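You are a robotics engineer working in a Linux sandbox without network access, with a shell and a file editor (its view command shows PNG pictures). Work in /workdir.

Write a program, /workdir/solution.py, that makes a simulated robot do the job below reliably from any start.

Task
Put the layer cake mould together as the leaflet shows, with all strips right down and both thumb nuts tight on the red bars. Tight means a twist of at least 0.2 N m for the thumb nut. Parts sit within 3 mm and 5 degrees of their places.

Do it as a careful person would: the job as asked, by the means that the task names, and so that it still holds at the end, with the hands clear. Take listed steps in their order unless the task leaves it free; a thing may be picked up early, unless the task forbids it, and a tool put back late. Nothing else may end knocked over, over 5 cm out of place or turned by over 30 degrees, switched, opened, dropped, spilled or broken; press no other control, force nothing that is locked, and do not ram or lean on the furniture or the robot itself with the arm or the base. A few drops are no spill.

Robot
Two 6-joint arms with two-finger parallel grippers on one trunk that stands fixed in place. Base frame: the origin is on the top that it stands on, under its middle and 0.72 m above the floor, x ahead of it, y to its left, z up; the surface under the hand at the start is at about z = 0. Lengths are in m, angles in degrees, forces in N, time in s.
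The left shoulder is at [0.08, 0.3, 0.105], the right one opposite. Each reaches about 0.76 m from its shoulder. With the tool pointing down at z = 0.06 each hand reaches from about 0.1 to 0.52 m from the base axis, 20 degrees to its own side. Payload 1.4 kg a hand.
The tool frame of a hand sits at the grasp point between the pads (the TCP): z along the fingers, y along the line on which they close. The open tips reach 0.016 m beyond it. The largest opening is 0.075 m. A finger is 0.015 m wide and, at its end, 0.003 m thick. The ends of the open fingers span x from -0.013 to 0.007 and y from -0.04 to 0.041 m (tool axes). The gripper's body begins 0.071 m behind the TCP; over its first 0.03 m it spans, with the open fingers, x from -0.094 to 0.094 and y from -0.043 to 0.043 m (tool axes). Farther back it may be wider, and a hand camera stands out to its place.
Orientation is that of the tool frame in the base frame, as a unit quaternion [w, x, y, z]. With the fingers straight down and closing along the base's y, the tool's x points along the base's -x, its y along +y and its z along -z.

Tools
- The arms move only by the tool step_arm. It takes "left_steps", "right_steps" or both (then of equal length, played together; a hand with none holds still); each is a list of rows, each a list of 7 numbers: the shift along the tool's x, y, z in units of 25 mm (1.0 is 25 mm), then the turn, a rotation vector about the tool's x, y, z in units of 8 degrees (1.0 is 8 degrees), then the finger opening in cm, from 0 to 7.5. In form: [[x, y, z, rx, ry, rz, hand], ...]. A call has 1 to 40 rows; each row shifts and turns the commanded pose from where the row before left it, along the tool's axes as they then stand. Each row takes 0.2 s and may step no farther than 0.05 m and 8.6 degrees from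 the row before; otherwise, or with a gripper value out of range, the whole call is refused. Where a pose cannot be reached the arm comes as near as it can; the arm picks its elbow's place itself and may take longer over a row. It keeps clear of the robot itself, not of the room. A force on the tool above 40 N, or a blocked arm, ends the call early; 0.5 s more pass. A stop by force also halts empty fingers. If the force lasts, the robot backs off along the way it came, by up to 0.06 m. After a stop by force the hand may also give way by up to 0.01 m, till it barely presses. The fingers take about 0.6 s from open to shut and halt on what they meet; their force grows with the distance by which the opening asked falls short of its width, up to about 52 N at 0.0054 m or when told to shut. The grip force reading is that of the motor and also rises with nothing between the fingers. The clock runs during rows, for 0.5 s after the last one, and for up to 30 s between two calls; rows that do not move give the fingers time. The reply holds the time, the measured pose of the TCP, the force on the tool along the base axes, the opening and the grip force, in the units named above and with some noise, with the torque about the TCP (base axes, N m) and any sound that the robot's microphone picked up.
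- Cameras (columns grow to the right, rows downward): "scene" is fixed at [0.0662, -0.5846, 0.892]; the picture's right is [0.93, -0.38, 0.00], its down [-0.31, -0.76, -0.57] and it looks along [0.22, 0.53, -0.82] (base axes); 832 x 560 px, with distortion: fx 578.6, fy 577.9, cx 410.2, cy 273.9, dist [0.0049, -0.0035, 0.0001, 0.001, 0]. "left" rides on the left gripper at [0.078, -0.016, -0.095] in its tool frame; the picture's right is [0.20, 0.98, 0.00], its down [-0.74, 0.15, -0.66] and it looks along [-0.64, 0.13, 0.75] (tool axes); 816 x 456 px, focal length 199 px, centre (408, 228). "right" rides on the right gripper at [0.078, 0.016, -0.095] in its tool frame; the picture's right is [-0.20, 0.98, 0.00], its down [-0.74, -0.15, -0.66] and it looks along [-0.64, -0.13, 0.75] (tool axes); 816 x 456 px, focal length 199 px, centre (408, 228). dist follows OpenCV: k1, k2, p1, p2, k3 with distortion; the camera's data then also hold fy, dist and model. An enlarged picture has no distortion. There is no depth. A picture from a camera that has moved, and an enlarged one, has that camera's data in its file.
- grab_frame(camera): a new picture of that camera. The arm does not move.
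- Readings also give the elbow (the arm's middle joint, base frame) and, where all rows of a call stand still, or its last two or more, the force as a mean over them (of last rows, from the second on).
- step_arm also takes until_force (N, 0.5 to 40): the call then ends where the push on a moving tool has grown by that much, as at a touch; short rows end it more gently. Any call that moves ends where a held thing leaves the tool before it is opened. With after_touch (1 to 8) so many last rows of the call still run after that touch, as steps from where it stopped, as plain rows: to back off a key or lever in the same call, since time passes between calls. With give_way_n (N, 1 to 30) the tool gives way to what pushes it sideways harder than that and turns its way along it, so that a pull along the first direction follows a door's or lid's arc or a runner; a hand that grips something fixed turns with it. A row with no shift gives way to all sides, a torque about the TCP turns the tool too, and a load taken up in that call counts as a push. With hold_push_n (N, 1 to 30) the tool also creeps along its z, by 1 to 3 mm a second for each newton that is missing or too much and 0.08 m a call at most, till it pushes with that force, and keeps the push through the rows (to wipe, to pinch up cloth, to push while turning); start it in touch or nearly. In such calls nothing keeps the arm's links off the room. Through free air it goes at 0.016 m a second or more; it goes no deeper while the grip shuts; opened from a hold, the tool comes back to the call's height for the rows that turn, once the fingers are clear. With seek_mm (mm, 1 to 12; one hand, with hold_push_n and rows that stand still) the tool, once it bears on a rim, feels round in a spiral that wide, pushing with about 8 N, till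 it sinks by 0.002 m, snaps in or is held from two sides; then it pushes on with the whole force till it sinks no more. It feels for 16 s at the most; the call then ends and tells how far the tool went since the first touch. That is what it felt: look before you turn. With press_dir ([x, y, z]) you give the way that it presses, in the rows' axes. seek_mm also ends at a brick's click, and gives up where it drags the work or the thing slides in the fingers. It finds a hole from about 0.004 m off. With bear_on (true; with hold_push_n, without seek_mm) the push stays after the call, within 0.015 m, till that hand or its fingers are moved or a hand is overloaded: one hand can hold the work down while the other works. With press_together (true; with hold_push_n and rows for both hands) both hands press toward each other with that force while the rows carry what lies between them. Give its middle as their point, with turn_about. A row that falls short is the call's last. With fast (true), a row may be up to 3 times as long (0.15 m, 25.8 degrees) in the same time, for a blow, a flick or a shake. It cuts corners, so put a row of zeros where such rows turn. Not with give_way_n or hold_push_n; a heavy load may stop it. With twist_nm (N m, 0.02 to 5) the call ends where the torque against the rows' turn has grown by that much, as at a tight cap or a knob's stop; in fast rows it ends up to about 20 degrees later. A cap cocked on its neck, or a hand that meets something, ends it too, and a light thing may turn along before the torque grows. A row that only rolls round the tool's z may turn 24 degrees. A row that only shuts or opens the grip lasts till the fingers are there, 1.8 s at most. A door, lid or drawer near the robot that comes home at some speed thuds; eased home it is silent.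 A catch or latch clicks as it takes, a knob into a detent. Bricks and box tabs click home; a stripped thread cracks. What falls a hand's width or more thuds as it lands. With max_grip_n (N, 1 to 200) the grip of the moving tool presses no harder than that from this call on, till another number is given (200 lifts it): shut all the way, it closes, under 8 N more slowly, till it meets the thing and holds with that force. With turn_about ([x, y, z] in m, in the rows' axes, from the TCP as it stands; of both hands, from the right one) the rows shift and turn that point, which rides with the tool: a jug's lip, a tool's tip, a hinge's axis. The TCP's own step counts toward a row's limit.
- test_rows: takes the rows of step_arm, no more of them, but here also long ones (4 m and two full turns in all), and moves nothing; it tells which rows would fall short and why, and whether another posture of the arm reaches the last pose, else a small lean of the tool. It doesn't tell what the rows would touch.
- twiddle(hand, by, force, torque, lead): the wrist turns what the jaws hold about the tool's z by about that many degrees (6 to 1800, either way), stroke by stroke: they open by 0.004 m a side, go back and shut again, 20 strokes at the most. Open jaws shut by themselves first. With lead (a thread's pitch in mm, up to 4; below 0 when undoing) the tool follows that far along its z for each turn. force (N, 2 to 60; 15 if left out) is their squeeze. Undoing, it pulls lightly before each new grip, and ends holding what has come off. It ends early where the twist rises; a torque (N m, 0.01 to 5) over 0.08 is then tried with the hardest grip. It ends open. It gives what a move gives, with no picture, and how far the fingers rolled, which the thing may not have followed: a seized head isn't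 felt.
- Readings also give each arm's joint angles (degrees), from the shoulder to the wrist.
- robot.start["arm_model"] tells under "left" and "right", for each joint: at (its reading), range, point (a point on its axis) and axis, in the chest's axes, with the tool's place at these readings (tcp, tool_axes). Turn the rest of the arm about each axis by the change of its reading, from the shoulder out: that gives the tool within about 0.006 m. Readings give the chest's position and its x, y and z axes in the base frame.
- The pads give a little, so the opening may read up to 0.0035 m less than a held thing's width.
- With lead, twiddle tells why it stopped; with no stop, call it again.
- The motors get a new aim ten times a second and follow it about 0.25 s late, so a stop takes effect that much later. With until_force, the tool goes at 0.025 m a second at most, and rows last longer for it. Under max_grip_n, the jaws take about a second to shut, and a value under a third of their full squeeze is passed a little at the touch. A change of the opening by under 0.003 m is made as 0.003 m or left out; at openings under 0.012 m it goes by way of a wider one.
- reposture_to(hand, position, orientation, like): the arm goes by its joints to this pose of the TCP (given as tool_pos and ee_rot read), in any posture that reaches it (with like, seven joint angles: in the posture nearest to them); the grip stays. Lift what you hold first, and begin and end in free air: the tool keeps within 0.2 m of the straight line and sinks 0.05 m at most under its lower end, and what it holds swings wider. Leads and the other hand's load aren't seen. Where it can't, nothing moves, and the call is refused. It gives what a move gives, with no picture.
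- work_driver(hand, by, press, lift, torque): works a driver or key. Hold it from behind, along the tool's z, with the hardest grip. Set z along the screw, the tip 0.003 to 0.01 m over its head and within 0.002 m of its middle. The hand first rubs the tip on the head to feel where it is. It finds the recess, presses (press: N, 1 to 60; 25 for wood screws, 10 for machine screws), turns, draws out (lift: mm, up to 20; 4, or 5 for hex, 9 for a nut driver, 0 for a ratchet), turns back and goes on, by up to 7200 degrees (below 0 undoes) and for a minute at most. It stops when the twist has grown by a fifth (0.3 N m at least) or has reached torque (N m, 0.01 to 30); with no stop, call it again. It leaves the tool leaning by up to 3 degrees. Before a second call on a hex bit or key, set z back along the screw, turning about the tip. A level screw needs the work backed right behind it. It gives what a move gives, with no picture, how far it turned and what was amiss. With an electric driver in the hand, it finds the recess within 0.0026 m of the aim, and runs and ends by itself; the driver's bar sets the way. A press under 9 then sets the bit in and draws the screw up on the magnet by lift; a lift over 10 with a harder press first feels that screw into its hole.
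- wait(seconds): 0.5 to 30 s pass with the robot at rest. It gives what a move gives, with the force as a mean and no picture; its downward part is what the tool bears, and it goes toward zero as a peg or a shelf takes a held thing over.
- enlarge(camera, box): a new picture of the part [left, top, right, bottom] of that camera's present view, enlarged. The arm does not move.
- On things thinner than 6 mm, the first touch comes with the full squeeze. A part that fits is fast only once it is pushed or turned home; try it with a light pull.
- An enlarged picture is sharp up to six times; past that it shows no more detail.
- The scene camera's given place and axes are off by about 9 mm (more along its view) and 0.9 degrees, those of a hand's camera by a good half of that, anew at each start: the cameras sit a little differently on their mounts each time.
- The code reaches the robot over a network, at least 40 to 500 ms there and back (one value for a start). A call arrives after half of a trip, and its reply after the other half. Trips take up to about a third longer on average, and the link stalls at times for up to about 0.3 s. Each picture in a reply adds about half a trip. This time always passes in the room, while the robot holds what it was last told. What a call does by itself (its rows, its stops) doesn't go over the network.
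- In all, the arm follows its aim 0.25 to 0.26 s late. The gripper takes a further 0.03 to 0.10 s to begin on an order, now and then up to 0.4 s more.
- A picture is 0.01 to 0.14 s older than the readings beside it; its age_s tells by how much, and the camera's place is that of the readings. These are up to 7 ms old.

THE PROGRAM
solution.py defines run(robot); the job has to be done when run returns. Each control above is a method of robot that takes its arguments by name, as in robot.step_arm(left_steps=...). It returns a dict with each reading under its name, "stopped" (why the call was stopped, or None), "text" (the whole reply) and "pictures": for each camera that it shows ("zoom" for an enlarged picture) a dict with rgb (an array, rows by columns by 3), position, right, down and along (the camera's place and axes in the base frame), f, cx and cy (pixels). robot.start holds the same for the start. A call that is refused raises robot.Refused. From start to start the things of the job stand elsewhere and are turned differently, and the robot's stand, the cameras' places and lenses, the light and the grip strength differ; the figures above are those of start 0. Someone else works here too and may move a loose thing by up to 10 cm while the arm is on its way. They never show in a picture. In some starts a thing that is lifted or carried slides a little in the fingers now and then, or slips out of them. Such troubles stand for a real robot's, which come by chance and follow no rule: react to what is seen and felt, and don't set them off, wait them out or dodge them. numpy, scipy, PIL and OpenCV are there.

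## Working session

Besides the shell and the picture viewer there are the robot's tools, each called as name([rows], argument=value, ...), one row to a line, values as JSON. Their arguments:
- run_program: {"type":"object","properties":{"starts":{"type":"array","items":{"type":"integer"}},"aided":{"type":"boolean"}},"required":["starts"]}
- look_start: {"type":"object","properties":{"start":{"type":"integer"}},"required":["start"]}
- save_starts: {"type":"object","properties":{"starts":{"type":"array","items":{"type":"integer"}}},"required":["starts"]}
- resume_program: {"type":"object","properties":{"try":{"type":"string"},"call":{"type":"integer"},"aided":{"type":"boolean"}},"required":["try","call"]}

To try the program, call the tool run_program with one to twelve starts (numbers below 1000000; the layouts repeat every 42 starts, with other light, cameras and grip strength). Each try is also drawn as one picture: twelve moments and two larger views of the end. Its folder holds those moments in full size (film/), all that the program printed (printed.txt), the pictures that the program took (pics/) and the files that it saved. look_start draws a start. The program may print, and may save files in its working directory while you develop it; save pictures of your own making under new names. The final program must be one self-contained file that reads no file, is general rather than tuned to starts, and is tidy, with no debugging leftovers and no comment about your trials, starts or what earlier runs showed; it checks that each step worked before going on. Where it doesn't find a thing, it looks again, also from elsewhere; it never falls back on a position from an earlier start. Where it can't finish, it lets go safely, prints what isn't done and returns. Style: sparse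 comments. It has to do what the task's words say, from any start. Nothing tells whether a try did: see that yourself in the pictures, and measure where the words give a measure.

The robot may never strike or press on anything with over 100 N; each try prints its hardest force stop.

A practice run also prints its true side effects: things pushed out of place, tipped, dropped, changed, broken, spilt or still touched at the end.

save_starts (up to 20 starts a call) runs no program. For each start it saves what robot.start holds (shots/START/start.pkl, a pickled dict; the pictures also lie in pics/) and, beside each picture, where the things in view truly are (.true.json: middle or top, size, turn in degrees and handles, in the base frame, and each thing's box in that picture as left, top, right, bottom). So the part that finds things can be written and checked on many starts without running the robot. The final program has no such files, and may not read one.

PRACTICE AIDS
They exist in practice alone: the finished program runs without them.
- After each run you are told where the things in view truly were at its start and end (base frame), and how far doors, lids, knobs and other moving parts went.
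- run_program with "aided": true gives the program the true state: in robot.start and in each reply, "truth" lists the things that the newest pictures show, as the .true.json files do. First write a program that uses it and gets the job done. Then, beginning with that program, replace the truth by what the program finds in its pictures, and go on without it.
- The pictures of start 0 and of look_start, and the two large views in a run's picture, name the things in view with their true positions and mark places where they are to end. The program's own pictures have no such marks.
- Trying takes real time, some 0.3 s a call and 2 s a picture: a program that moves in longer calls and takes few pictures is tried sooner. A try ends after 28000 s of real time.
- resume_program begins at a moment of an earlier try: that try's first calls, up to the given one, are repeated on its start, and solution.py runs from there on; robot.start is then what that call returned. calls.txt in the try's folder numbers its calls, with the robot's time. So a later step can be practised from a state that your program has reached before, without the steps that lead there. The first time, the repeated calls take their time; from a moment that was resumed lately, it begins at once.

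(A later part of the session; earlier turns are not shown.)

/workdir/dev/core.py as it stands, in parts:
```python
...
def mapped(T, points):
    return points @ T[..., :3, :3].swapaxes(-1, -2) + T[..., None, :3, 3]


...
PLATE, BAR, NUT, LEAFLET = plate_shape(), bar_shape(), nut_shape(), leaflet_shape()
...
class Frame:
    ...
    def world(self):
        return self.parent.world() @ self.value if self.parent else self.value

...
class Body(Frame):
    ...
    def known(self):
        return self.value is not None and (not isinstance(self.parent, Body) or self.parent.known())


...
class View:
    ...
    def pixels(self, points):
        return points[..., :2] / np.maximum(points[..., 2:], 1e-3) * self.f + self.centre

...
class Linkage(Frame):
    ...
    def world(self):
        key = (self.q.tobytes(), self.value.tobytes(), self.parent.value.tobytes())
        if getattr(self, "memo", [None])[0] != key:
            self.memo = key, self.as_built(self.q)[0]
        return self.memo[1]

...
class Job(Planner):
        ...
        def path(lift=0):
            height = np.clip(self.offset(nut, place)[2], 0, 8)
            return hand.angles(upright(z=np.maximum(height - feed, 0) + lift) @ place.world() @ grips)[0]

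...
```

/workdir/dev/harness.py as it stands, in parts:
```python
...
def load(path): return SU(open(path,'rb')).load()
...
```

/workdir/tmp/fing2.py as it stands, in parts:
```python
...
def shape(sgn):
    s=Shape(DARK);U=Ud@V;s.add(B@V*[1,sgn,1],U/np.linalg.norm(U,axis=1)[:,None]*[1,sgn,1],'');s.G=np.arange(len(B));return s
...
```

run_program(starts=[0,1,2,3,4,5,6,7,8,9,10,11], aided=true)

```text
start 0: the program ran to its end; ended at 200 s after 127 calls; force stops 0; side effects: none; picture: runs/037_start0/film.png
truly, at the start (base frame, m): mould base plate middle [0.263, -0.048, 0.039], turned -108.0 degrees; long mould strip middle [0.209, 0.3, 0.031], turned -118.0 degrees; long mould strip middle [0.244, 0.282, 0.031], turned -118.0 degrees; long mould strip middle [0.279, 0.263, 0.031], turned -118.0 degrees; long mould strip middle [0.315, 0.244, 0.031], turned -118.0 degrees; cross mould strip middle [0.191, -0.357, 0.029], turned -60.0 degrees; cross mould strip middle [0.225, -0.337, 0.029], turned -60.0 degrees; cross mould strip middle [0.26, -0.317, 0.029], turned -60.0 degrees; clamp bar middle [0.429, -0.336, 0.008], turned 66.0 degrees; clamp bar middle [0.512, -0.274, 0.008], turned 88.0 degrees; thumb nut middle [0.438, 0.034, 0.008], turned 172.0 degrees; thumb nut middle [0.424, 0.208, 0.008], turned -94.0 degrees; long strip holder middle [0.262, 0.272, 0.011], turned -118.0 degrees; cross strip holder middle [0.225, -0.337, 0.011], turned -60.0 degrees; leaflet middle [0.613, 0.051, 0.133], turned -83.0 degrees; sieve middle [0.67, -0.49, 0.046], turned -100.0 degrees
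truly, at the end (base frame, m): mould base plate middle [0.263, -0.048, 0.039], turned -108.0 degrees; long mould strip middle [0.166, 0.329, 0.003], turned -122.0 degrees; long mould strip middle [0.244, 0.282, 0.031], turned -118.0 degrees; long mould strip middle [0.279, 0.263, 0.031], turned -118.0 degrees; long mould strip middle [0.315, 0.244, 0.031], turned -118.0 degrees; cross mould strip middle [0.191, -0.357, 0.029], turned -60.0 degrees; cross mould strip middle [0.225, -0.337, 0.029], turned -60.0 degrees; cross mould strip middle [0.261, -0.321, 0.035], turned -60.0 degrees; clamp bar middle [0.429, -0.336, 0.008], turned 66.0 degrees; clamp bar middle [0.546, -0.296, 0.008], turned 39.0 degrees; thumb nut middle [0.438, 0.034, 0.008], turned 172.0 degrees; thumb nut middle [0.452, 0.194, 0.014], turned -73.0 degrees; cross strip holder middle [0.225, -0.337, 0.011], turned -60.0 degrees; long strip holder middle [0.262, 0.272, 0.011], turned -118.0 degrees
calls 127 pics 33 clock 200.1 real 264 cpu 46

start 1: the program ran to its end; ended at 152 s after 113 calls; force stops 0; side effects: none; picture: runs/037_start1/film.png
truly, at the start (base frame, m): mould base plate middle [0.31, -0.134, 0.039], turned -8.0 degrees; long mould strip middle [0.288, 0.138, 0.031], turned -96.0 degrees; long mould strip middle [0.328, 0.134, 0.031], turned -96.0 degrees; long mould strip middle [0.368, 0.13, 0.031], turned -96.0 degrees; long mould strip middle [0.408, 0.126, 0.031], turned -96.0 degrees; cross mould strip middle [0.198, -0.384, 0.029], turned -113.0 degrees; cross mould strip middle [0.235, -0.4, 0.029], turned -113.0 degrees; cross mould strip middle [0.271, -0.416, 0.029], turned -113.0 degrees; clamp bar middle [0.398, -0.345,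 0.008], turned -102.0 degrees; clamp bar middle [0.492, -0.415, 0.008], turned -85.0 degrees; thumb nut middle [0.509, -0.077, 0.008], turned 79.0 degrees; thumb nut middle [0.604, 0.133, 0.008], turned 49.0 degrees; cross strip holder middle [0.235, -0.4, 0.011], turned -113.0 degrees; long strip holder middle [0.348, 0.132, 0.011], turned -96.0 degrees
truly, at the end (base frame, m): 
calls 113 pics 30 clock 151.6 real 234 cpu 37

start 2: the program ran to its end; ended at 175 s after 115 calls; force stops 0; side effects: none; picture: runs/037_start2/film.png
truly, at the start (base frame, m): mould base plate middle [0.263, 0.058, 0.039], turned 1.0 degrees; long mould strip middle [0.207, 0.354, 0.031], turned -98.0 degrees; long mould strip middle [0.246, 0.349, 0.031], turned -98.0 degrees; long mould strip middle [0.286, 0.343, 0.031], turned -98.0 degrees; long mould strip middle [0.326, 0.338, 0.031], turned -98.0 degrees; cross mould strip middle [0.195, -0.254, 0.029], turned -75.0 degrees; cross mould strip middle [0.234, -0.243, 0.029], turned -75.0 degrees; cross mould strip middle [0.272, -0.233, 0.029], turned -75.0 degrees; clamp bar middle [0.38, -0.144, 0.008], turned -94.0 degrees; clamp bar middle [0.514, -0.065, 0.008], turned 84.0 degrees; thumb nut middle [0.502, 0.103, 0.008], turned -10.0 degrees; thumb nut middle [0.403, 0.393, 0.008], turned -163.0 degrees; long strip holder middle [0.266, 0.346, 0.011], turned -98.0 degrees; cross strip holder middle [0.234, -0.243, 0.011], turned -75.0 degrees; sieve middle [0.67, -0.39, 0.046], turned -100.0 degrees; leaflet middle [0.672, 0.16, 0.133], turned -84.0 degrees
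truly, at the end (base frame, m): mould base plate middle [0.263, 0.058, 0.039], turned 1.0 degrees; long mould strip middle [0.207, 0.355, 0.031], turned -98.0 degrees; long mould strip middle [0.261, 0.35, 0.024], turned -98.0 degrees; long mould strip middle [0.285, 0.343, 0.031], turned -98.0 degrees; long mould strip middle [0.325, 0.338, 0.031], turned -98.0 degrees; cross mould strip middle [0.195, -0.254, 0.029], turned -75.0 degrees; cross mould strip middle [0.25, -0.237, 0.024], turned -75.0 degrees; cross mould strip middle [0.273, -0.233, 0.029], turned -75.0 degrees; clamp bar middle [0.362, -0.145, 0.008], turned -83.0 degrees; clamp bar middle [0.514, -0.065, 0.008], turned 84.0 degrees; thumb nut middle [0.465, 0.153, 0.008], turned -9.0 degrees; thumb nut middle [0.403, 0.393, 0.008], turned -163.0 degrees; long strip holder middle [0.266, 0.346, 0.011], turned -98.0 degrees; cross strip holder middle [0.234, -0.243, 0.011], turned -75.0 degrees
calls 115 pics 30 clock 174.6 real 237 cpu 37

start 3: the program ran to its end; ended at 178 s after 127 calls; force stops 0; side effects: none; picture: runs/037_start3/film.png
truly, at the start (base frame, m): mould base plate middle [0.244, 0.05, 0.039], turned 14.0 degrees; long mould strip middle [0.213, 0.326, 0.031], turned -77.0 degrees; long mould strip middle [0.252, 0.335, 0.031], turned -77.0 degrees; long mould strip middle [0.291, 0.344, 0.031], turned -77.0 degrees; long mould strip middle [0.33, 0.353, 0.031], turned -77.0 degrees; cross mould strip middle [0.191, -0.181, 0.029], turned -121.0 degrees; cross mould strip middle [0.225, -0.201, 0.029], turned -121.0 degrees; cross mould strip middle [0.259, -0.222, 0.029], turned -121.0 degrees; clamp bar middle [0.378, -0.166, 0.008], turned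 112.0 degrees; clamp bar middle [0.474, -0.251, 0.008], turned -103.0 degrees; thumb nut middle [0.461, 0.266, 0.008], turned -53.0 degrees; thumb nut middle [0.443, 0.21, 0.008], turned -69.0 degrees; long strip holder middle [0.272, 0.339, 0.011], turned -77.0 degrees; cross strip holder middle [0.225, -0.201, 0.011], turned -121.0 degrees; leaflet middle [0.623, 0.101, 0.133], turned -93.0 degrees; sieve middle [0.67, -0.39, 0.046], turned -100.0 degrees
truly, at the end (base frame, m): mould base plate middle [0.244, 0.05, 0.039], turned 14.0 degrees; long mould strip middle [0.213, 0.326, 0.031], turned -77.0 degrees; long mould strip middle [0.252, 0.335, 0.031], turned -77.0 degrees; long mould strip middle [0.291, 0.344, 0.031], turned -77.0 degrees; long mould strip middle [0.329, 0.353, 0.031], turned -77.0 degrees; cross mould strip middle [0.191, -0.181, 0.029], turned -121.0 degrees; cross mould strip middle [0.24, -0.211, 0.024], turned -121.0 degrees; cross mould strip middle [0.26, -0.222, 0.029], turned -121.0 degrees; clamp bar middle [0.378, -0.166, 0.008], turned 112.0 degrees; clamp bar middle [0.477, -0.248, 0.008], turned -78.0 degrees; thumb nut middle [0.461, 0.266, 0.008], turned -53.0 degrees; thumb nut middle [0.511, 0.096, 0.008], turned -160.0 degrees; long strip holder middle [0.271, 0.339, 0.011], turned -77.0 degrees; cross strip holder middle [0.225, -0.201, 0.011], turned -121.0 degrees
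calls 127 pics 33 clock 177.7 real 250 cpu 40

start 4: the program ran to its end; ended at 170 s after 128 calls; force stops 0; side effects: none; picture: runs/037_start4/film.png
truly, at the start (base frame, m): mould base plate middle [0.242, -0.046, 0.039], turned 10.0 degrees; long mould strip middle [0.243, 0.264, 0.031], turned -84.0 degrees; long mould strip middle [0.283, 0.268, 0.031], turned -84.0 degrees; long mould strip middle [0.322, 0.272, 0.031], turned -84.0 degrees; long mould strip middle [0.362, 0.276, 0.031], turned -84.0 degrees; cross mould strip middle [0.237, -0.35, 0.029], turned -78.0 degrees; cross mould strip middle [0.276, -0.341, 0.029], turned -78.0 degrees; cross mould strip middle [0.315, -0.333, 0.029], turned -78.0 degrees; clamp bar middle [0.394, -0.304, 0.008], turned -91.0 degrees; clamp bar middle [0.456, -0.298, 0.008], turned 72.0 degrees; thumb nut middle [0.5, 0.038, 0.008], turned -10.0 degrees; thumb nut middle [0.434, 0.266, 0.008], turned -130.0 degrees; long strip holder middle [0.302, 0.27, 0.011], turned -84.0 degrees; cross strip holder middle [0.276, -0.341, 0.011], turned -78.0 degrees; sieve middle [0.67, -0.49, 0.046], turned -100.0 degrees; leaflet middle [0.664, -0.055, 0.133], turned -93.0 degrees
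truly, at the end (base frame, m): mould base plate middle [0.242, -0.046, 0.039], turned 10.0 degrees; long mould strip middle [0.282, 0.268, 0.031], turned -84.0 degrees; long mould strip middle [0.322, 0.272, 0.031], turned -84.0 degrees; long mould strip middle [0.362, 0.276, 0.031], turned -84.0 degrees; cross mould strip middle [0.237, -0.35, 0.029], turned -78.0 degrees; cross mould strip middle [0.276, -0.341, 0.029], turned -78.0 degrees; cross mould strip middle [0.315, -0.334, 0.029], turned -78.0 degrees; clamp bar middle [0.394, -0.304, 0.008], turned -91.0 degrees; clamp bar middle [0.455, -0.298, 0.008], turned 92.0 degrees; thumb nut middle [0.557, 0.024, 0.008], turned -34.0 degrees; thumb nut middle [0.434, 0.266, 0.008], turned -130.0 degrees; cross strip holder middle [0.276, -0.341, 0.011], turned -78.0 degrees; long strip holder middle [0.302, 0.27, 0.011], turned -84.0 degrees
calls 128 pics 33 clock 170.3 real 250 cpu 39

start 5: the program ran to its end; ended at 218 s after 128 calls; force stops 0; side effects: none; picture: runs/037_start5/film.png
truly, at the start (base frame, m): mould base plate middle [0.181, 0.094, 0.039], turned -177.0 degrees; long mould strip middle [0.254, 0.387, 0.031], turned -117.0 degrees; long mould strip middle [0.289, 0.369, 0.031], turned -117.0 degrees; long mould strip middle [0.325, 0.351, 0.031], turned -117.0 degrees; long mould strip middle [0.361, 0.333, 0.031], turned -117.0 degrees; cross mould strip middle [0.148, -0.14, 0.029], turned -75.0 degrees; cross mould strip middle [0.187, -0.13, 0.029], turned -75.0 degrees; cross mould strip middle [0.225, -0.119, 0.029], turned -75.0 degrees; clamp bar middle [0.402, -0.262, 0.008], turned 75.0 degrees; clamp bar middle [0.447, -0.102, 0.008], turned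 13.0 degrees; thumb nut middle [0.414, 0.032, 0.008], turned -125.0 degrees; thumb nut middle [0.502, 0.325, 0.008], turned 27.0 degrees; long strip holder middle [0.307, 0.36, 0.011], turned -117.0 degrees; cross strip holder middle [0.187, -0.13, 0.011], turned -75.0 degrees; sieve middle [0.67, -0.39, 0.046], turned -100.0 degrees; leaflet middle [0.682, 0.039, 0.133], turned -87.0 degrees
truly, at the end (base frame, m): 
calls 128 pics 33 clock 217.4 real 274 cpu 41

start 6: the program ran to its end; ended at 177 s after 132 calls; force stops 0; side effects: none; picture: runs/037_start6/film.png
truly, at the start (base frame, m): mould base plate middle [0.303, -0.107, 0.039], turned 158.0 degrees; long mould strip middle [0.261, 0.179, 0.031], turned -87.0 degrees; long mould strip middle [0.3, 0.182, 0.031], turned -87.0 degrees; long mould strip middle [0.34, 0.184, 0.031], turned -87.0 degrees; long mould strip middle [0.38, 0.186, 0.031], turned -87.0 degrees; cross mould strip middle [0.24, -0.354, 0.029], turned -111.0 degrees; cross mould strip middle [0.278, -0.369, 0.029], turned -111.0 degrees; cross mould strip middle [0.315, -0.383, 0.029], turned -111.0 degrees; clamp bar middle [0.404, -0.37, 0.008], turned -93.0 degrees; clamp bar middle [0.471, -0.365, 0.008], turned -101.0 degrees; thumb nut middle [0.487, -0.088, 0.008], turned -81.0 degrees; thumb nut middle [0.522, 0.064, 0.008], turned -166.0 degrees; long strip holder middle [0.32, 0.183, 0.011], turned -87.0 degrees; cross strip holder middle [0.278, -0.369, 0.011], turned -111.0 degrees; sieve middle [0.67, -0.54, 0.046], turned -100.0 degrees; leaflet middle [0.663, 0.01, 0.133], turned -91.0 degrees
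truly, at the end (base frame, m): mould base plate middle [0.303, -0.107, 0.039], turned 158.0 degrees; long mould strip middle [0.26, 0.18, 0.031], turned -87.0 degrees; long mould strip middle [0.3, 0.182, 0.031], turned -87.0 degrees; long mould strip middle [0.34, 0.184, 0.031], turned -87.0 degrees; long mould strip middle [0.38, 0.186, 0.031], turned -87.0 degrees; cross mould strip middle [0.241, -0.355, 0.029], turned -111.0 degrees; cross mould strip middle [0.26, -0.371, 0.024], turned -111.0 degrees; cross mould strip middle [0.315, -0.383, 0.029], turned -111.0 degrees; clamp bar middle [0.406, -0.367, 0.008], turned -100.0 degrees; clamp bar middle [0.471, -0.365, 0.008], turned -101.0 degrees; thumb nut middle [0.55, 0.007, 0.008], turned -110.0 degrees; thumb nut middle [0.522, 0.064, 0.008], turned -166.0 degrees; cross strip holder middle [0.278, -0.369, 0.011], turned -111.0 degrees; long strip holder middle [0.32, 0.183, 0.011], turned -87.0 degrees
calls 132 pics 36 clock 177.0 real 261 cpu 46

start 7: the program ran to its end; ended at 206 s after 127 calls; force stops 0; side effects: none; picture: runs/037_start7/film.png
truly, at the start (base frame, m): mould base plate middle [0.361, -0.202, 0.039], turned -175.0 degrees; long mould strip middle [0.126, 0.09, 0.031], turned -94.0 degrees; long mould strip middle [0.166, 0.087, 0.031], turned -94.0 degrees; long mould strip middle [0.206, 0.085, 0.031], turned -94.0 degrees; long mould strip middle [0.246, 0.082, 0.031], turned -94.0 degrees; cross mould strip middle [0.245, -0.441, 0.029], turned -102.0 degrees; cross mould strip middle [0.284, -0.449, 0.029], turned -102.0 degrees; cross mould strip middle [0.323, -0.457, 0.029], turned -102.0 degrees; clamp bar middle [0.397, -0.441,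 0.008], turned -91.0 degrees; clamp bar middle [0.46, -0.43, 0.008], turned -81.0 degrees; thumb nut middle [0.476, -0.05, 0.008], turned 27.0 degrees; thumb nut middle [0.45, 0.059, 0.008], turned 169.0 degrees; cross strip holder middle [0.284, -0.449, 0.011], turned -102.0 degrees; leaflet middle [0.635, -0.138, 0.133], turned -85.0 degrees; long strip holder middle [0.186, 0.086, 0.011], turned -94.0 degrees; sieve middle [0.67, -0.59, 0.046], turned -100.0 degrees
truly, at the end (base frame, m): mould base plate middle [0.361, -0.202, 0.039], turned -175.0 degrees; long mould strip middle [0.126, 0.09, 0.031], turned -94.0 degrees; long mould strip middle [0.164, 0.087, 0.031], turned -94.0 degrees; long mould strip middle [0.189, 0.087, 0.027], turned -94.0 degrees; long mould strip middle [0.246, 0.082, 0.031], turned -94.0 degrees; cross mould strip middle [0.24, -0.434, 0.041], turned -102.0 degrees; cross mould strip middle [0.284, -0.449, 0.029], turned -102.0 degrees; cross mould strip middle [0.323, -0.457, 0.029], turned -102.0 degrees; clamp bar middle [0.377, -0.442, 0.008], turned -95.0 degrees; clamp bar middle [0.46, -0.43, 0.008], turned -81.0 degrees; thumb nut middle [0.476, -0.05, 0.008], turned 27.0 degrees; thumb nut middle [0.505, 0.037, 0.008], turned -134.0 degrees; cross strip holder middle [0.284, -0.449, 0.011], turned -102.0 degrees; long strip holder middle [0.186, 0.086, 0.011], turned -94.0 degrees
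calls 127 pics 33 clock 206.2 real 262 cpu 41

start 8: the program ran to its end; ended at 232 s after 126 calls; force stops 0; side effects: none; picture: runs/037_start8/film.png
truly, at the start (base frame, m): mould base plate middle [0.22, -0.045, 0.039], turned 123.0 degrees; long mould strip middle [0.221, 0.238, 0.031], turned -94.0 degrees; long mould strip middle [0.261, 0.236, 0.031], turned -94.0 degrees; long mould strip middle [0.301, 0.233, 0.031], turned -94.0 degrees; long mould strip middle [0.341, 0.231, 0.031], turned -94.0 degrees; cross mould strip middle [0.175, -0.341, 0.029], turned -77.0 degrees; cross mould strip middle [0.214, -0.332, 0.029], turned -77.0 degrees; cross mould strip middle [0.253, -0.324, 0.029], turned -77.0 degrees; clamp bar middle [0.407, -0.329, 0.008], turned 90.0 degrees; clamp bar middle [0.497, -0.202, 0.008], turned 89.0 degrees; thumb nut middle [0.471, -0.054, 0.008], turned -18.0 degrees; thumb nut middle [0.523, 0.085, 0.008], turned 67.0 degrees; long strip holder middle [0.281, 0.235, 0.011], turned -94.0 degrees; cross strip holder middle [0.214, -0.332, 0.011], turned -77.0 degrees; sieve middle [0.67, -0.49, 0.046], turned -100.0 degrees; leaflet middle [0.682, -0.011, 0.133], turned -88.0 degrees
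truly, at the end (base frame, m): mould base plate middle [0.22, -0.045, 0.039], turned 123.0 degrees; long mould strip middle [0.221, 0.238, 0.031], turned -94.0 degrees; long mould strip middle [0.259, 0.236, 0.031], turned -94.0 degrees; long mould strip middle [0.283, 0.233, 0.027], turned -94.0 degrees; long mould strip middle [0.341, 0.231, 0.031], turned -94.0 degrees; cross mould strip middle [0.171, -0.355, 0.024], turned -79.0 degrees; cross mould strip middle [0.214, -0.332, 0.029], turned -77.0 degrees; cross mould strip middle [0.253, -0.324, 0.029], turned -77.0 degrees; clamp bar middle [0.415, -0.328, 0.008], turned 103.0 degrees; clamp bar middle [0.497, -0.202, 0.008], turned 89.0 degrees; thumb nut middle [0.471, -0.054, 0.008], turned -18.0 degrees; thumb nut middle [0.555, 0.014, 0.008], turned -135.0 degrees; cross strip holder middle [0.214, -0.332, 0.011], turned -77.0 degrees; long strip holder middle [0.281, 0.235, 0.011], turned -94.0 degrees
calls 126 pics 33 clock 232.2 real 266 cpu 40

start 9: the program ran to its end; ended at 199 s after 115 calls; force stops 0; side effects: none; picture: runs/037_start9/film.png
truly, at the start (base frame, m): mould base plate middle [0.372, -0.06, 0.039], turned -113.0 degrees; long mould strip middle [0.277, 0.243, 0.031], turned -60.0 degrees; long mould strip middle [0.311, 0.263, 0.031], turned -60.0 degrees; long mould strip middle [0.346, 0.283, 0.031], turned -60.0 degrees; long mould strip middle [0.38, 0.303, 0.031], turned -60.0 degrees; cross mould strip middle [0.224, -0.317, 0.029], turned -100.0 degrees; cross mould strip middle [0.263, -0.324, 0.029], turned -100.0 degrees; cross mould strip middle [0.302, -0.33, 0.029], turned -100.0 degrees; clamp bar middle [0.362, -0.379, 0.008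], turned -90.0 degrees; clamp bar middle [0.453, -0.3, 0.008], turned -95.0 degrees; thumb nut middle [0.505, 0.165, 0.008], turned -45.0 degrees; thumb nut middle [0.586, 0.219, 0.008], turned -4.0 degrees; long strip holder middle [0.328, 0.273, 0.011], turned -60.0 degrees; cross strip holder middle [0.263, -0.324, 0.011], turned -100.0 degrees; sieve middle [0.67, -0.49, 0.046], turned -100.0 degrees; leaflet middle [0.662, -0.053, 0.133], turned -91.0 degrees
truly, at the end (base frame, m): mould base plate middle [0.372, -0.06, 0.039], turned -113.0 degrees; long mould strip middle [0.277, 0.243, 0.031], turned -60.0 degrees; long mould strip middle [0.311, 0.263, 0.031], turned -60.0 degrees; long mould strip middle [0.346, 0.283, 0.031], turned -60.0 degrees; long mould strip middle [0.42, 0.324, 0.003], turned -59.0 degrees; cross mould strip middle [0.211, -0.312, 0.024], turned -101.0 degrees; cross mould strip middle [0.263, -0.324, 0.029], turned -100.0 degrees; cross mould strip middle [0.302, -0.33, 0.029], turned -100.0 degrees; clamp bar middle [0.368, -0.383, 0.008], turned -110.0 degrees; clamp bar middle [0.453, -0.3, 0.008], turned -95.0 degrees; thumb nut middle [0.471, 0.108, 0.008], turned -46.0 degrees; thumb nut middle [0.586, 0.219, 0.008], turned -4.0 degrees; cross strip holder middle [0.262, -0.324, 0.011], turned -100.0 degrees; long strip holder middle [0.328, 0.273, 0.011], turned -60.0 degrees
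calls 115 pics 30 clock 199.0 real 253 cpu 41

start 10: the program ran to its end; ended at 175 s after 129 calls; force stops 0; side effects: none; picture: runs/037_start10/film.png
truly, at the start (base frame, m): mould base plate middle [0.323, 0.175, 0.039], turned -79.0 degrees; long mould strip middle [0.206, 0.46, 0.031], turned -93.0 degrees; long mould strip middle [0.246, 0.458, 0.031], turned -93.0 degrees; long mould strip middle [0.286, 0.456, 0.031], turned -93.0 degrees; long mould strip middle [0.326, 0.454, 0.031], turned -93.0 degrees; cross mould strip middle [0.109, -0.082, 0.029], turned -108.0 degrees; cross mould strip middle [0.147, -0.095, 0.029], turned -108.0 degrees; cross mould strip middle [0.185, -0.107, 0.029], turned -108.0 degrees; clamp bar middle [0.376, -0.081, 0.008], turned 96.0 degrees; clamp bar middle [0.475, -0.125, 0.008], turned -100.0 degrees; thumb nut middle [0.493, 0.242, 0.008], turned 76.0 degrees; thumb nut middle [0.525, 0.326, 0.008], turned -67.0 degrees; long strip holder middle [0.266, 0.457, 0.011], turned -93.0 degrees; sieve middle [0.67, -0.29, 0.046], turned -100.0 degrees; cross strip holder middle [0.147, -0.095, 0.011], turned -108.0 degrees
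truly, at the end (base frame, m): mould base plate middle [0.323, 0.175, 0.039], turned -79.0 degrees; long mould strip middle [0.206, 0.46, 0.031], turned -93.0 degrees; long mould strip middle [0.246, 0.458, 0.031], turned -93.0 degrees; long mould strip middle [0.283, 0.456, 0.031], turned -93.0 degrees; long mould strip middle [0.309, 0.451, 0.024], turned -93.0 degrees; cross mould strip middle [0.11, -0.082, 0.029], turned -108.0 degrees; cross mould strip middle [0.17, -0.096, 0.024], turned -108.0 degrees; clamp bar middle [0.376, -0.081, 0.008], turned 96.0 degrees; clamp bar middle [0.431, -0.12, 0.008], turned -96.0 degrees; thumb nut middle [0.493, 0.242, 0.008], turned 76.0 degrees; thumb nut middle [0.583, 0.328, 0.008], turned -69.0 degrees; long strip holder middle [0.266, 0.457, 0.011], turned -93.0 degrees; cross strip holder middle [0.148, -0.095, 0.011], turned -108.0 degrees
calls 129 pics 33 clock 175.4 real 258 cpu 45

start 11: the program ran to its end; ended at 177 s after 127 calls; force stops 0; side effects: none; picture: runs/037_start11/film.png
truly, at the start (base frame, m): mould base plate middle [0.29, 0.142, 0.039], turned 12.0 degrees; long mould strip middle [0.202, 0.422, 0.031], turned -60.0 degrees; long mould strip middle [0.237, 0.442, 0.031], turned -60.0 degrees; long mould strip middle [0.272, 0.462, 0.031], turned -60.0 degrees; long mould strip middle [0.306, 0.482, 0.031], turned -60.0 degrees; cross mould strip middle [0.138, -0.083, 0.029], turned -119.0 degrees; cross mould strip middle [0.173, -0.103, 0.029], turned -119.0 degrees; cross mould strip middle [0.208, -0.122, 0.029], turned -119.0 degrees; clamp bar middle [0.378, -0.078, 0.008], turned -115.0 degrees; clamp bar middle [0.491, -0.014, 0.008], turned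 -78.0 degrees; thumb nut middle [0.478, 0.297, 0.008], turned 55.0 degrees; thumb nut middle [0.447, 0.401, 0.008], turned 142.0 degrees; long strip holder middle [0.254, 0.452, 0.011], turned -60.0 degrees; sieve middle [0.67, -0.29, 0.046], turned -100.0 degrees; cross strip holder middle [0.173, -0.103, 0.011], turned -119.0 degrees
truly, at the end (base frame, m): mould base plate middle [0.29, 0.142, 0.039], turned 12.0 degrees; long mould strip middle [0.218, 0.43, 0.027], turned -60.0 degrees; long mould strip middle [0.239, 0.443, 0.031], turned -60.0 degrees; long mould strip middle [0.272, 0.462, 0.031], turned -60.0 degrees; long mould strip middle [0.306, 0.482, 0.031], turned -60.0 degrees; cross mould strip middle [0.138, -0.083, 0.029], turned -119.0 degrees; cross mould strip middle [0.174, -0.101, 0.029], turned -119.0 degrees; cross mould strip middle [0.208, -0.122, 0.029], turned -119.0 degrees; clamp bar middle [0.373, -0.069, 0.011], turned -84.0 degrees; clamp bar middle [0.491, -0.014, 0.008], turned -78.0 degrees; thumb nut middle [0.532, 0.281, 0.008], turned 119.0 degrees; thumb nut middle [0.447, 0.401, 0.008], turned 142.0 degrees; long strip holder middle [0.254, 0.452, 0.011], turned -60.0 degrees; cross strip holder middle [0.173, -0.103, 0.011], turned -119.0 degrees
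calls 127 pics 33 clock 177.1 real 252 cpu 44
```

```bash
cd /workdir/runs; for i in 0 1 2 3 4 5 6 7 8 9 10 11; do echo == $i; grep -E "DROPPED|FAILED|EXC" 037_start$i/log.txt | sed 's/.*DROPPED//' | cut -c1-230; done; python - <<'EOF'
import glob,cv2,numpy as np
ims=[]
for i in range(12):
    fs=sorted(glob.glob(f'/workdir/runs/037_start{i}/pics/*_scene.png'))
    im=cv2.imread(fs[-1])[40:520,150:730]
    cv2.putText(im,str(i),(5,25),0,0.9,(0,0,255),2);ims.append(im)
cv2.imwrite('/workdir/tmp/m.jpg',np.vstack([np.hstack(ims[k:k+3]) for k in range(0,12,3)]),[1,88])
EOF
```

```text
== 0
 long strip known False from [219.72 301.44 102.46] [([0.166, 0.329, 0.003], -122.0, 90, [0.0, 0.005])]
 cross strip known True from [ 264.6  -319.56  109.89] [([0.261, -0.321, 0.035], -60.0, 4, [0.009, 0.061])]
 clamp bar known True from [ 510.77 -281.36  110.1 ] [([0.429, -0.336, 0.008], 66.0, 0, [0.0, 0.016]), ([0.546, -0.296, 0.008], 39.0, 180, [0.0, 0.016])]
 thumb nut known True from [421.14 211.24 123.74] [([0.438, 0.034, 0.008], 172.0, 0, [0.0, 0.016]), ([0.452, 0.194, 0.014], -73.0, 90, [-0.006, 0.033])]
== 1
 long strip known True from [292.14 127.47  85.3 ] []
 cross strip known False from [ 229.29 -412.01  105.97] [([0.249, -0.408, 0.024], -112.0, 90, [0.021, 0.026]), ([0.273, -0.416, 0.029], -113.0, 9, [0.009, 0.049])]
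[  86  114.2] FAILED the clamp bar is not where it was
 thumb nut known True from [605.16 128.87 118.81] [([0.509, -0.077, 0.008], 79.0, 0, [0.0, 0.016]), ([0.604, 0.133, 0.008], 49.0, 0, [0.0, 0.016])]
== 2
 long strip known False from [225.61 364.92  96.33] [([0.261, 0.35, 0.024], -98.0, 90, [0.021, 0.026])]
 cross strip known False from [ 229.3  -232.4    79.05] [([0.25, -0.237, 0.024], -75.0, 90, [0.021, 0.026])]
 clamp bar known True from [ 378.1  -131.67  118.67] [([0.362, -0.145, 0.008], -83.0, 0, [0.0, 0.016]), ([0.514, -0.065, 0.008], 84.0, 0, [0.0, 0.016])]
[ 110  166.8] FAILED the thumb nut is not where it was
== 3
 long strip known True from [333.6  346.56  83.81] []
 cross strip known False from [ 223.47 -204.78   88.78] [([0.24, -0.211, 0.024], -121.0, 90, [0.021, 0.026])]
 clamp bar known True from [ 475.66 -257.68  124.42] [([0.378, -0.166, 0.008], 112.0, 0, [0.0, 0.016]), ([0.477, -0.248, 0.008], -78.0, 0, [0.0, 0.016])]
 thumb nut known True from [446.94 207.64 123.53] [([0.461, 0.266, 0.008], -53.0, 0, [0.0, 0.016]), ([0.511, 0.096, 0.008], -160.0, 0, [0.0, 0.016])]
== 4
 long strip known True from [362.61 282.11  82.1 ] []
 cross strip known True from [ 324.47 -327.53   98.14] []
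 clamp bar known True from [ 466.66 -291.61  124.63] [([0.394, -0.304, 0.008], -91.0, 0, [0.0, 0.016]), ([0.455, -0.298, 0.008], 92.0, 0, [0.0, 0.016])]
 thumb nut known True from [492.77  46.15 101.57] [([0.557, 0.024, 0.008], -34.0, 0, [0.0, 0.016]), ([0.434, 0.266, 0.008], -130.0, 0, [0.0, 0.016])]
== 5
 long strip known False from [285.49 363.61  90.49] [([0.252, 0.388, 0.031], -117.0, 9, [0.009, 0.053]), ([0.272, 0.373, 0.027], -117.0, 78, [0.019, 0.035])]
 cross strip known True from [ 229.6  -119.56   99.79] [([0.228, -0.119, 0.029], -75.0, 9, [0.009, 0.049])]
 clamp bar known True from [ 360.53 -248.29  112.18] [([0.362, -0.252, 0.008], 66.0, 0, [0.0, 0.016]), ([0.447, -0.102, 0.008], 13.0, 0, [0.0, 0.016])]
 thumb nut known True from [502.44 327.14 110.83] [([0.414, 0.032, 0.008], -125.0, 0, [0.0, 0.016]), ([0.502, 0.325, 0.008], 27.0, 0, [0.0, 0.016])]
== 6
 long strip known True from [266.98 183.77  85.5 ] []
 cross strip known False from [ 284.77 -374.06   80.55] [([0.26, -0.371, 0.024], -111.0, 90, [0.021, 0.026])]
 clamp bar known True from [ 417.92 -362.9   113.86] [([0.406, -0.367, 0.008], -100.0, 0, [0.0, 0.016]), ([0.471, -0.365, 0.008], -101.0, 0, [0.0, 0.016])]
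 thumb nut known True from [497.67 -80.92 100.92] [([0.55, 0.007, 0.008], -110.0, 180, [0.0, 0.016]), ([0.522, 0.064, 0.008], -166.0, 0, [0.0, 0.016])]
== 7
 long strip known False from [199.67  87.37 105.59] [([0.164, 0.087, 0.031], -94.0, 9, [0.009, 0.053]), ([0.189, 0.087, 0.027], -94.0, 77, [0.019, 0.034])]
 cross strip known True from [ 229.01 -430.35  105.88] []
 clamp bar known True from [ 384.19 -438.04  118.13] [([0.377, -0.442, 0.008], -95.0, 0, [0.0, 0.016]), ([0.46, -0.43, 0.008], -81.0, 0, [0.0, 0.016])]
 thumb nut known True from [437.16  55.21 121.6 ] [([0.476, -0.05, 0.008], 27.0, 0, [0.0, 0.016]), ([0.505, 0.037, 0.008], -134.0, 0, [0.0, 0.016])]
== 8
 long strip known True from [290.94 235.02  89.5 ] [([0.259, 0.236, 0.031], -94.0, 9, [0.009, 0.054]), ([0.283, 0.233, 0.027], -94.0, 77, [0.019, 0.034])]
 cross strip known False from [ 192.32 -350.33   89.19] [([0.171, -0.355, 0.024], -79.0, 90, [0.021, 0.026])]
 clamp bar known True from [ 406.5  -317.71  102.3 ] [([0.415, -0.328, 0.008], 103.0, 0, [0.0, 0.016]), ([0.497, -0.202, 0.008], 89.0, 0, [0.0, 0.016])]
 thumb nut known True from [521.22  96.98 105.95] [([0.471, -0.054, 0.008], -18.0, 0, [0.0, 0.016]), ([0.555, 0.014, 0.008], -135.0, 180, [0.0, 0.016])]
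== 9
 long strip known False from [361.21 317.97  92.25] [([0.42, 0.324, 0.003], -59.0, 90, [0.0, 0.005])]
 cross strip known False from [ 244.14 -310.4    98.13] [([0.211, -0.312, 0.024], -101.0, 90, [0.021, 0.026])]
 clamp bar known True from [ 377.31 -369.18  122.6 ] [([0.368, -0.383, 0.008], -110.0, 0, [0.0, 0.016]), ([0.453, -0.3, 0.008], -95.0, 0, [0.0, 0.016])]
[ 110  189.9] FAILED the thumb nut is not where it was
== 10
 long strip known False from [327.02 446.54  86.72] [([0.283, 0.456, 0.031], -93.0, 9, [0.009, 0.053]), ([0.309, 0.451, 0.024], -93.0, 90, [0.021, 0.026])]
 cross strip known False from [ 179.15 -101.03   94.48] [([0.17, -0.096, 0.024], -108.0, 90, [0.021, 0.026])]
 clamp bar known True from [ 464.54 -134.59  121.52] [([0.376, -0.081, 0.008], 96.0, 0, [0.0, 0.016]), ([0.431, -0.12, 0.008], -96.0, 180, [0.0, 0.016])]
 thumb nut known True from [517.75 320.09 102.22] [([0.493, 0.242, 0.008], 76.0, 0, [0.0, 0.016]), ([0.583, 0.328, 0.008], -69.0, 0, [0.0, 0.016])]
== 11
 long strip known False from [195.11 416.99  88.85] [([0.218, 0.43, 0.027], -60.0, 77, [0.02, 0.034]), ([0.239, 0.443, 0.031], -60.0, 9, [0.009, 0.053])]
 cross strip known True from [ 171.59 -102.02   90.  ] []
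 clamp bar known True from [380.08 -73.77 118.95] [([0.373, -0.069, 0.011], -84.0, 90, [0.0, 0.022]), ([0.491, -0.014, 0.008], -78.0, 0, [0.0, 0.016])]
 thumb nut known True from [475.06 297.68  99.62] [([0.532, 0.281, 0.008], 119.0, 0, [0.0, 0.016]), ([0.447, 0.401, 0.008], 142.0, 0, [0.0, 0.016])]
```

View /workdir/tmp/m.jpg

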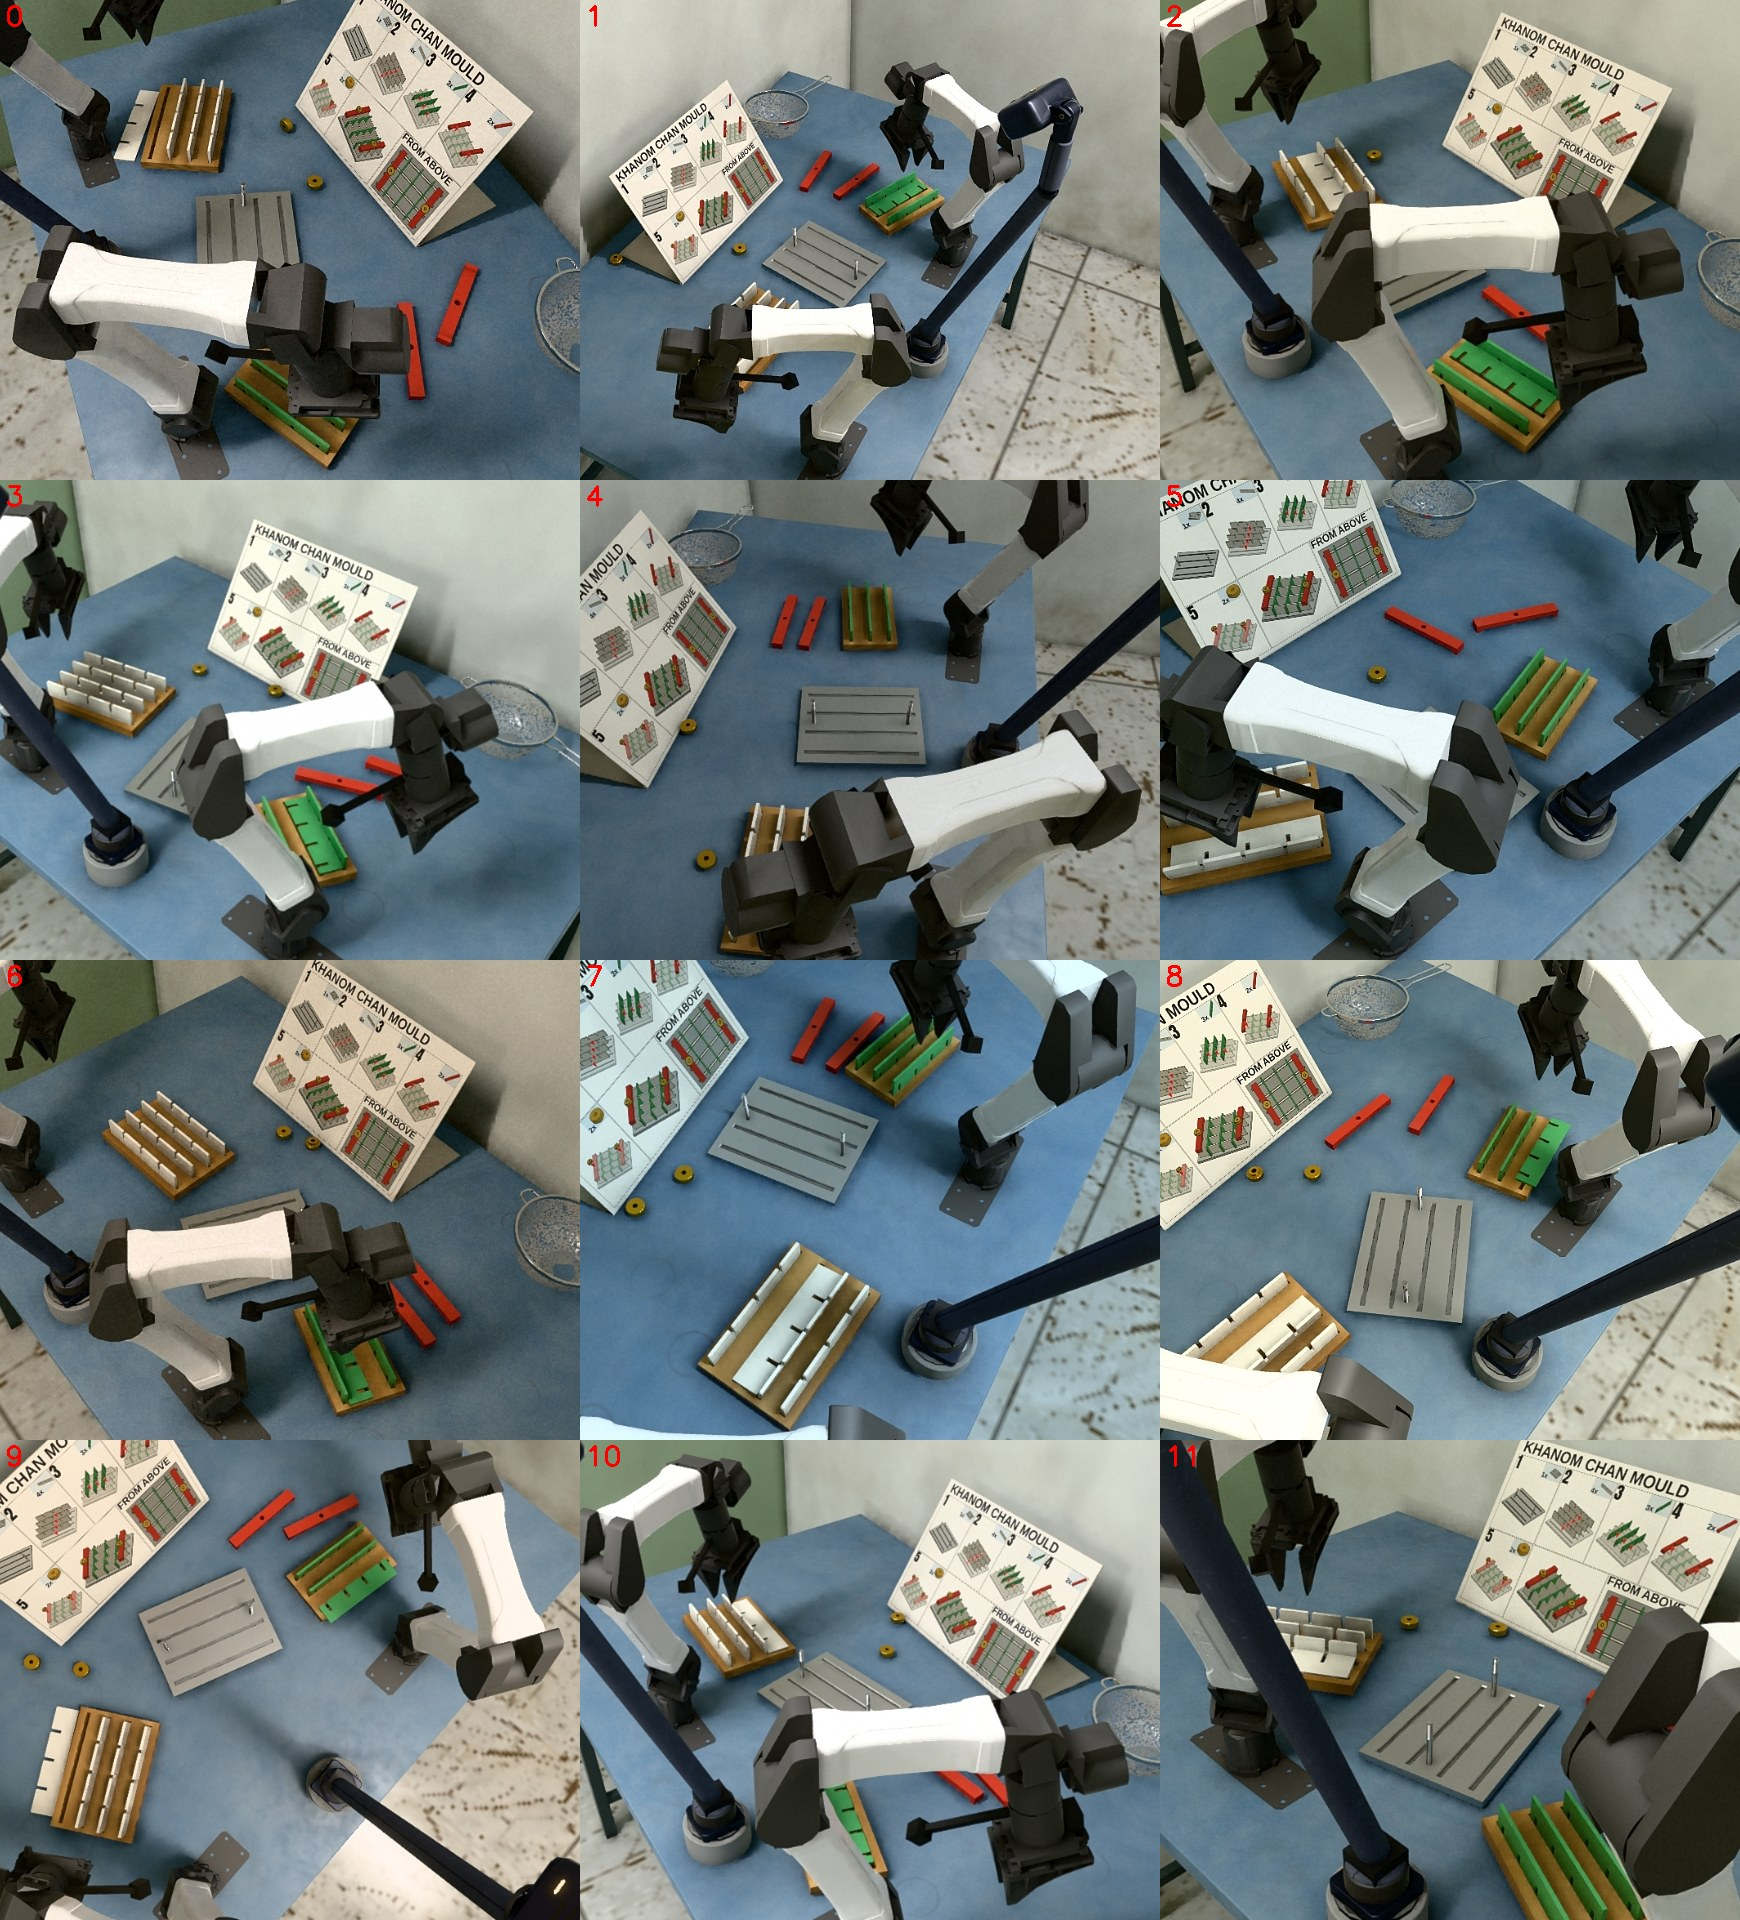

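```bash
cd /workdir/tmp; cat > f1.py <<'EOF'
import sys,glob,pickle,time
sys.path.insert(0,'/workdir/dev')
import numpy as np,cv2,core,harness as H
from core import *
np.set_printoptions(precision=1,suppress=True,linewidth=200)
def cases(runs='037',starts=range(12)):
    for i in starts:
        for f in sorted(glob.glob(f'/workdir/runs/{runs}_start{i}/state*.pkl')):
            job=H.load(f)
            if job.snap and isinstance(job.snap[1],View): yield i,f[-8:-4],job,*job.snap
def crop(view,c,r=60,size=400):
    p=view.pixels(mapped(inv(view.camera.world()),c[None]))[0];d=norm(view.camera.world()[:3,3]-c);h=r*view.f/d
    M=np.array([[2*h/size,0,p[0]-h],[0,2*h/size,p[1]-h]])
    return cv2.warpAffine(view.image.astype(np.uint8)[:,:,::-1],M,(size,size),flags=cv2.INTER_CUBIC|cv2.WARP_INVERSE_MAP),M
if __name__=='__main__':
    ims=[]
    for i,n,job,part,view in cases(starts=(0,6,8,10,11)):
        if part.known() and (part.shape is NUT and i in(0,6,8) or part.shape is BAR and i in(0,10,11)):
            ims.append(crop(view,part.world()[:3,3],35 if part.shape is NUT else 100)[0]);print(i,n,part.shape.name,part.world()[:3,3])
    while len(ims)%4: ims.append(0*ims[0])
    cv2.imwrite('m.jpg',np.vstack([np.hstack(ims[k:k+4]) for k in range(0,len(ims),4)]))
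EOF
python f1.py
```

```text
0 0100 clamp bar [ 549.3 -288.4   -0.4]
0 0103 clamp bar [ 549.  -288.3   -0.5]
0 0122 thumb nut [450.2 202.5  -0. ]
0 0125 thumb nut [449.8 202.3  -0. ]
6 0127 thumb nut [552.4  10.3  -0.1]
6 0130 thumb nut [553.1  10.2  -0.1]
8 0121 thumb nut [545.9  28.6  -0. ]
8 0124 thumb nut [546.3  29.   -0.1]
10 0105 clamp bar [ 419.8 -124.9    0. ]
11 0100 clamp bar [375.2 -66.8   0.1]
11 0103 clamp bar [374.1 -67.2   0.2]
```

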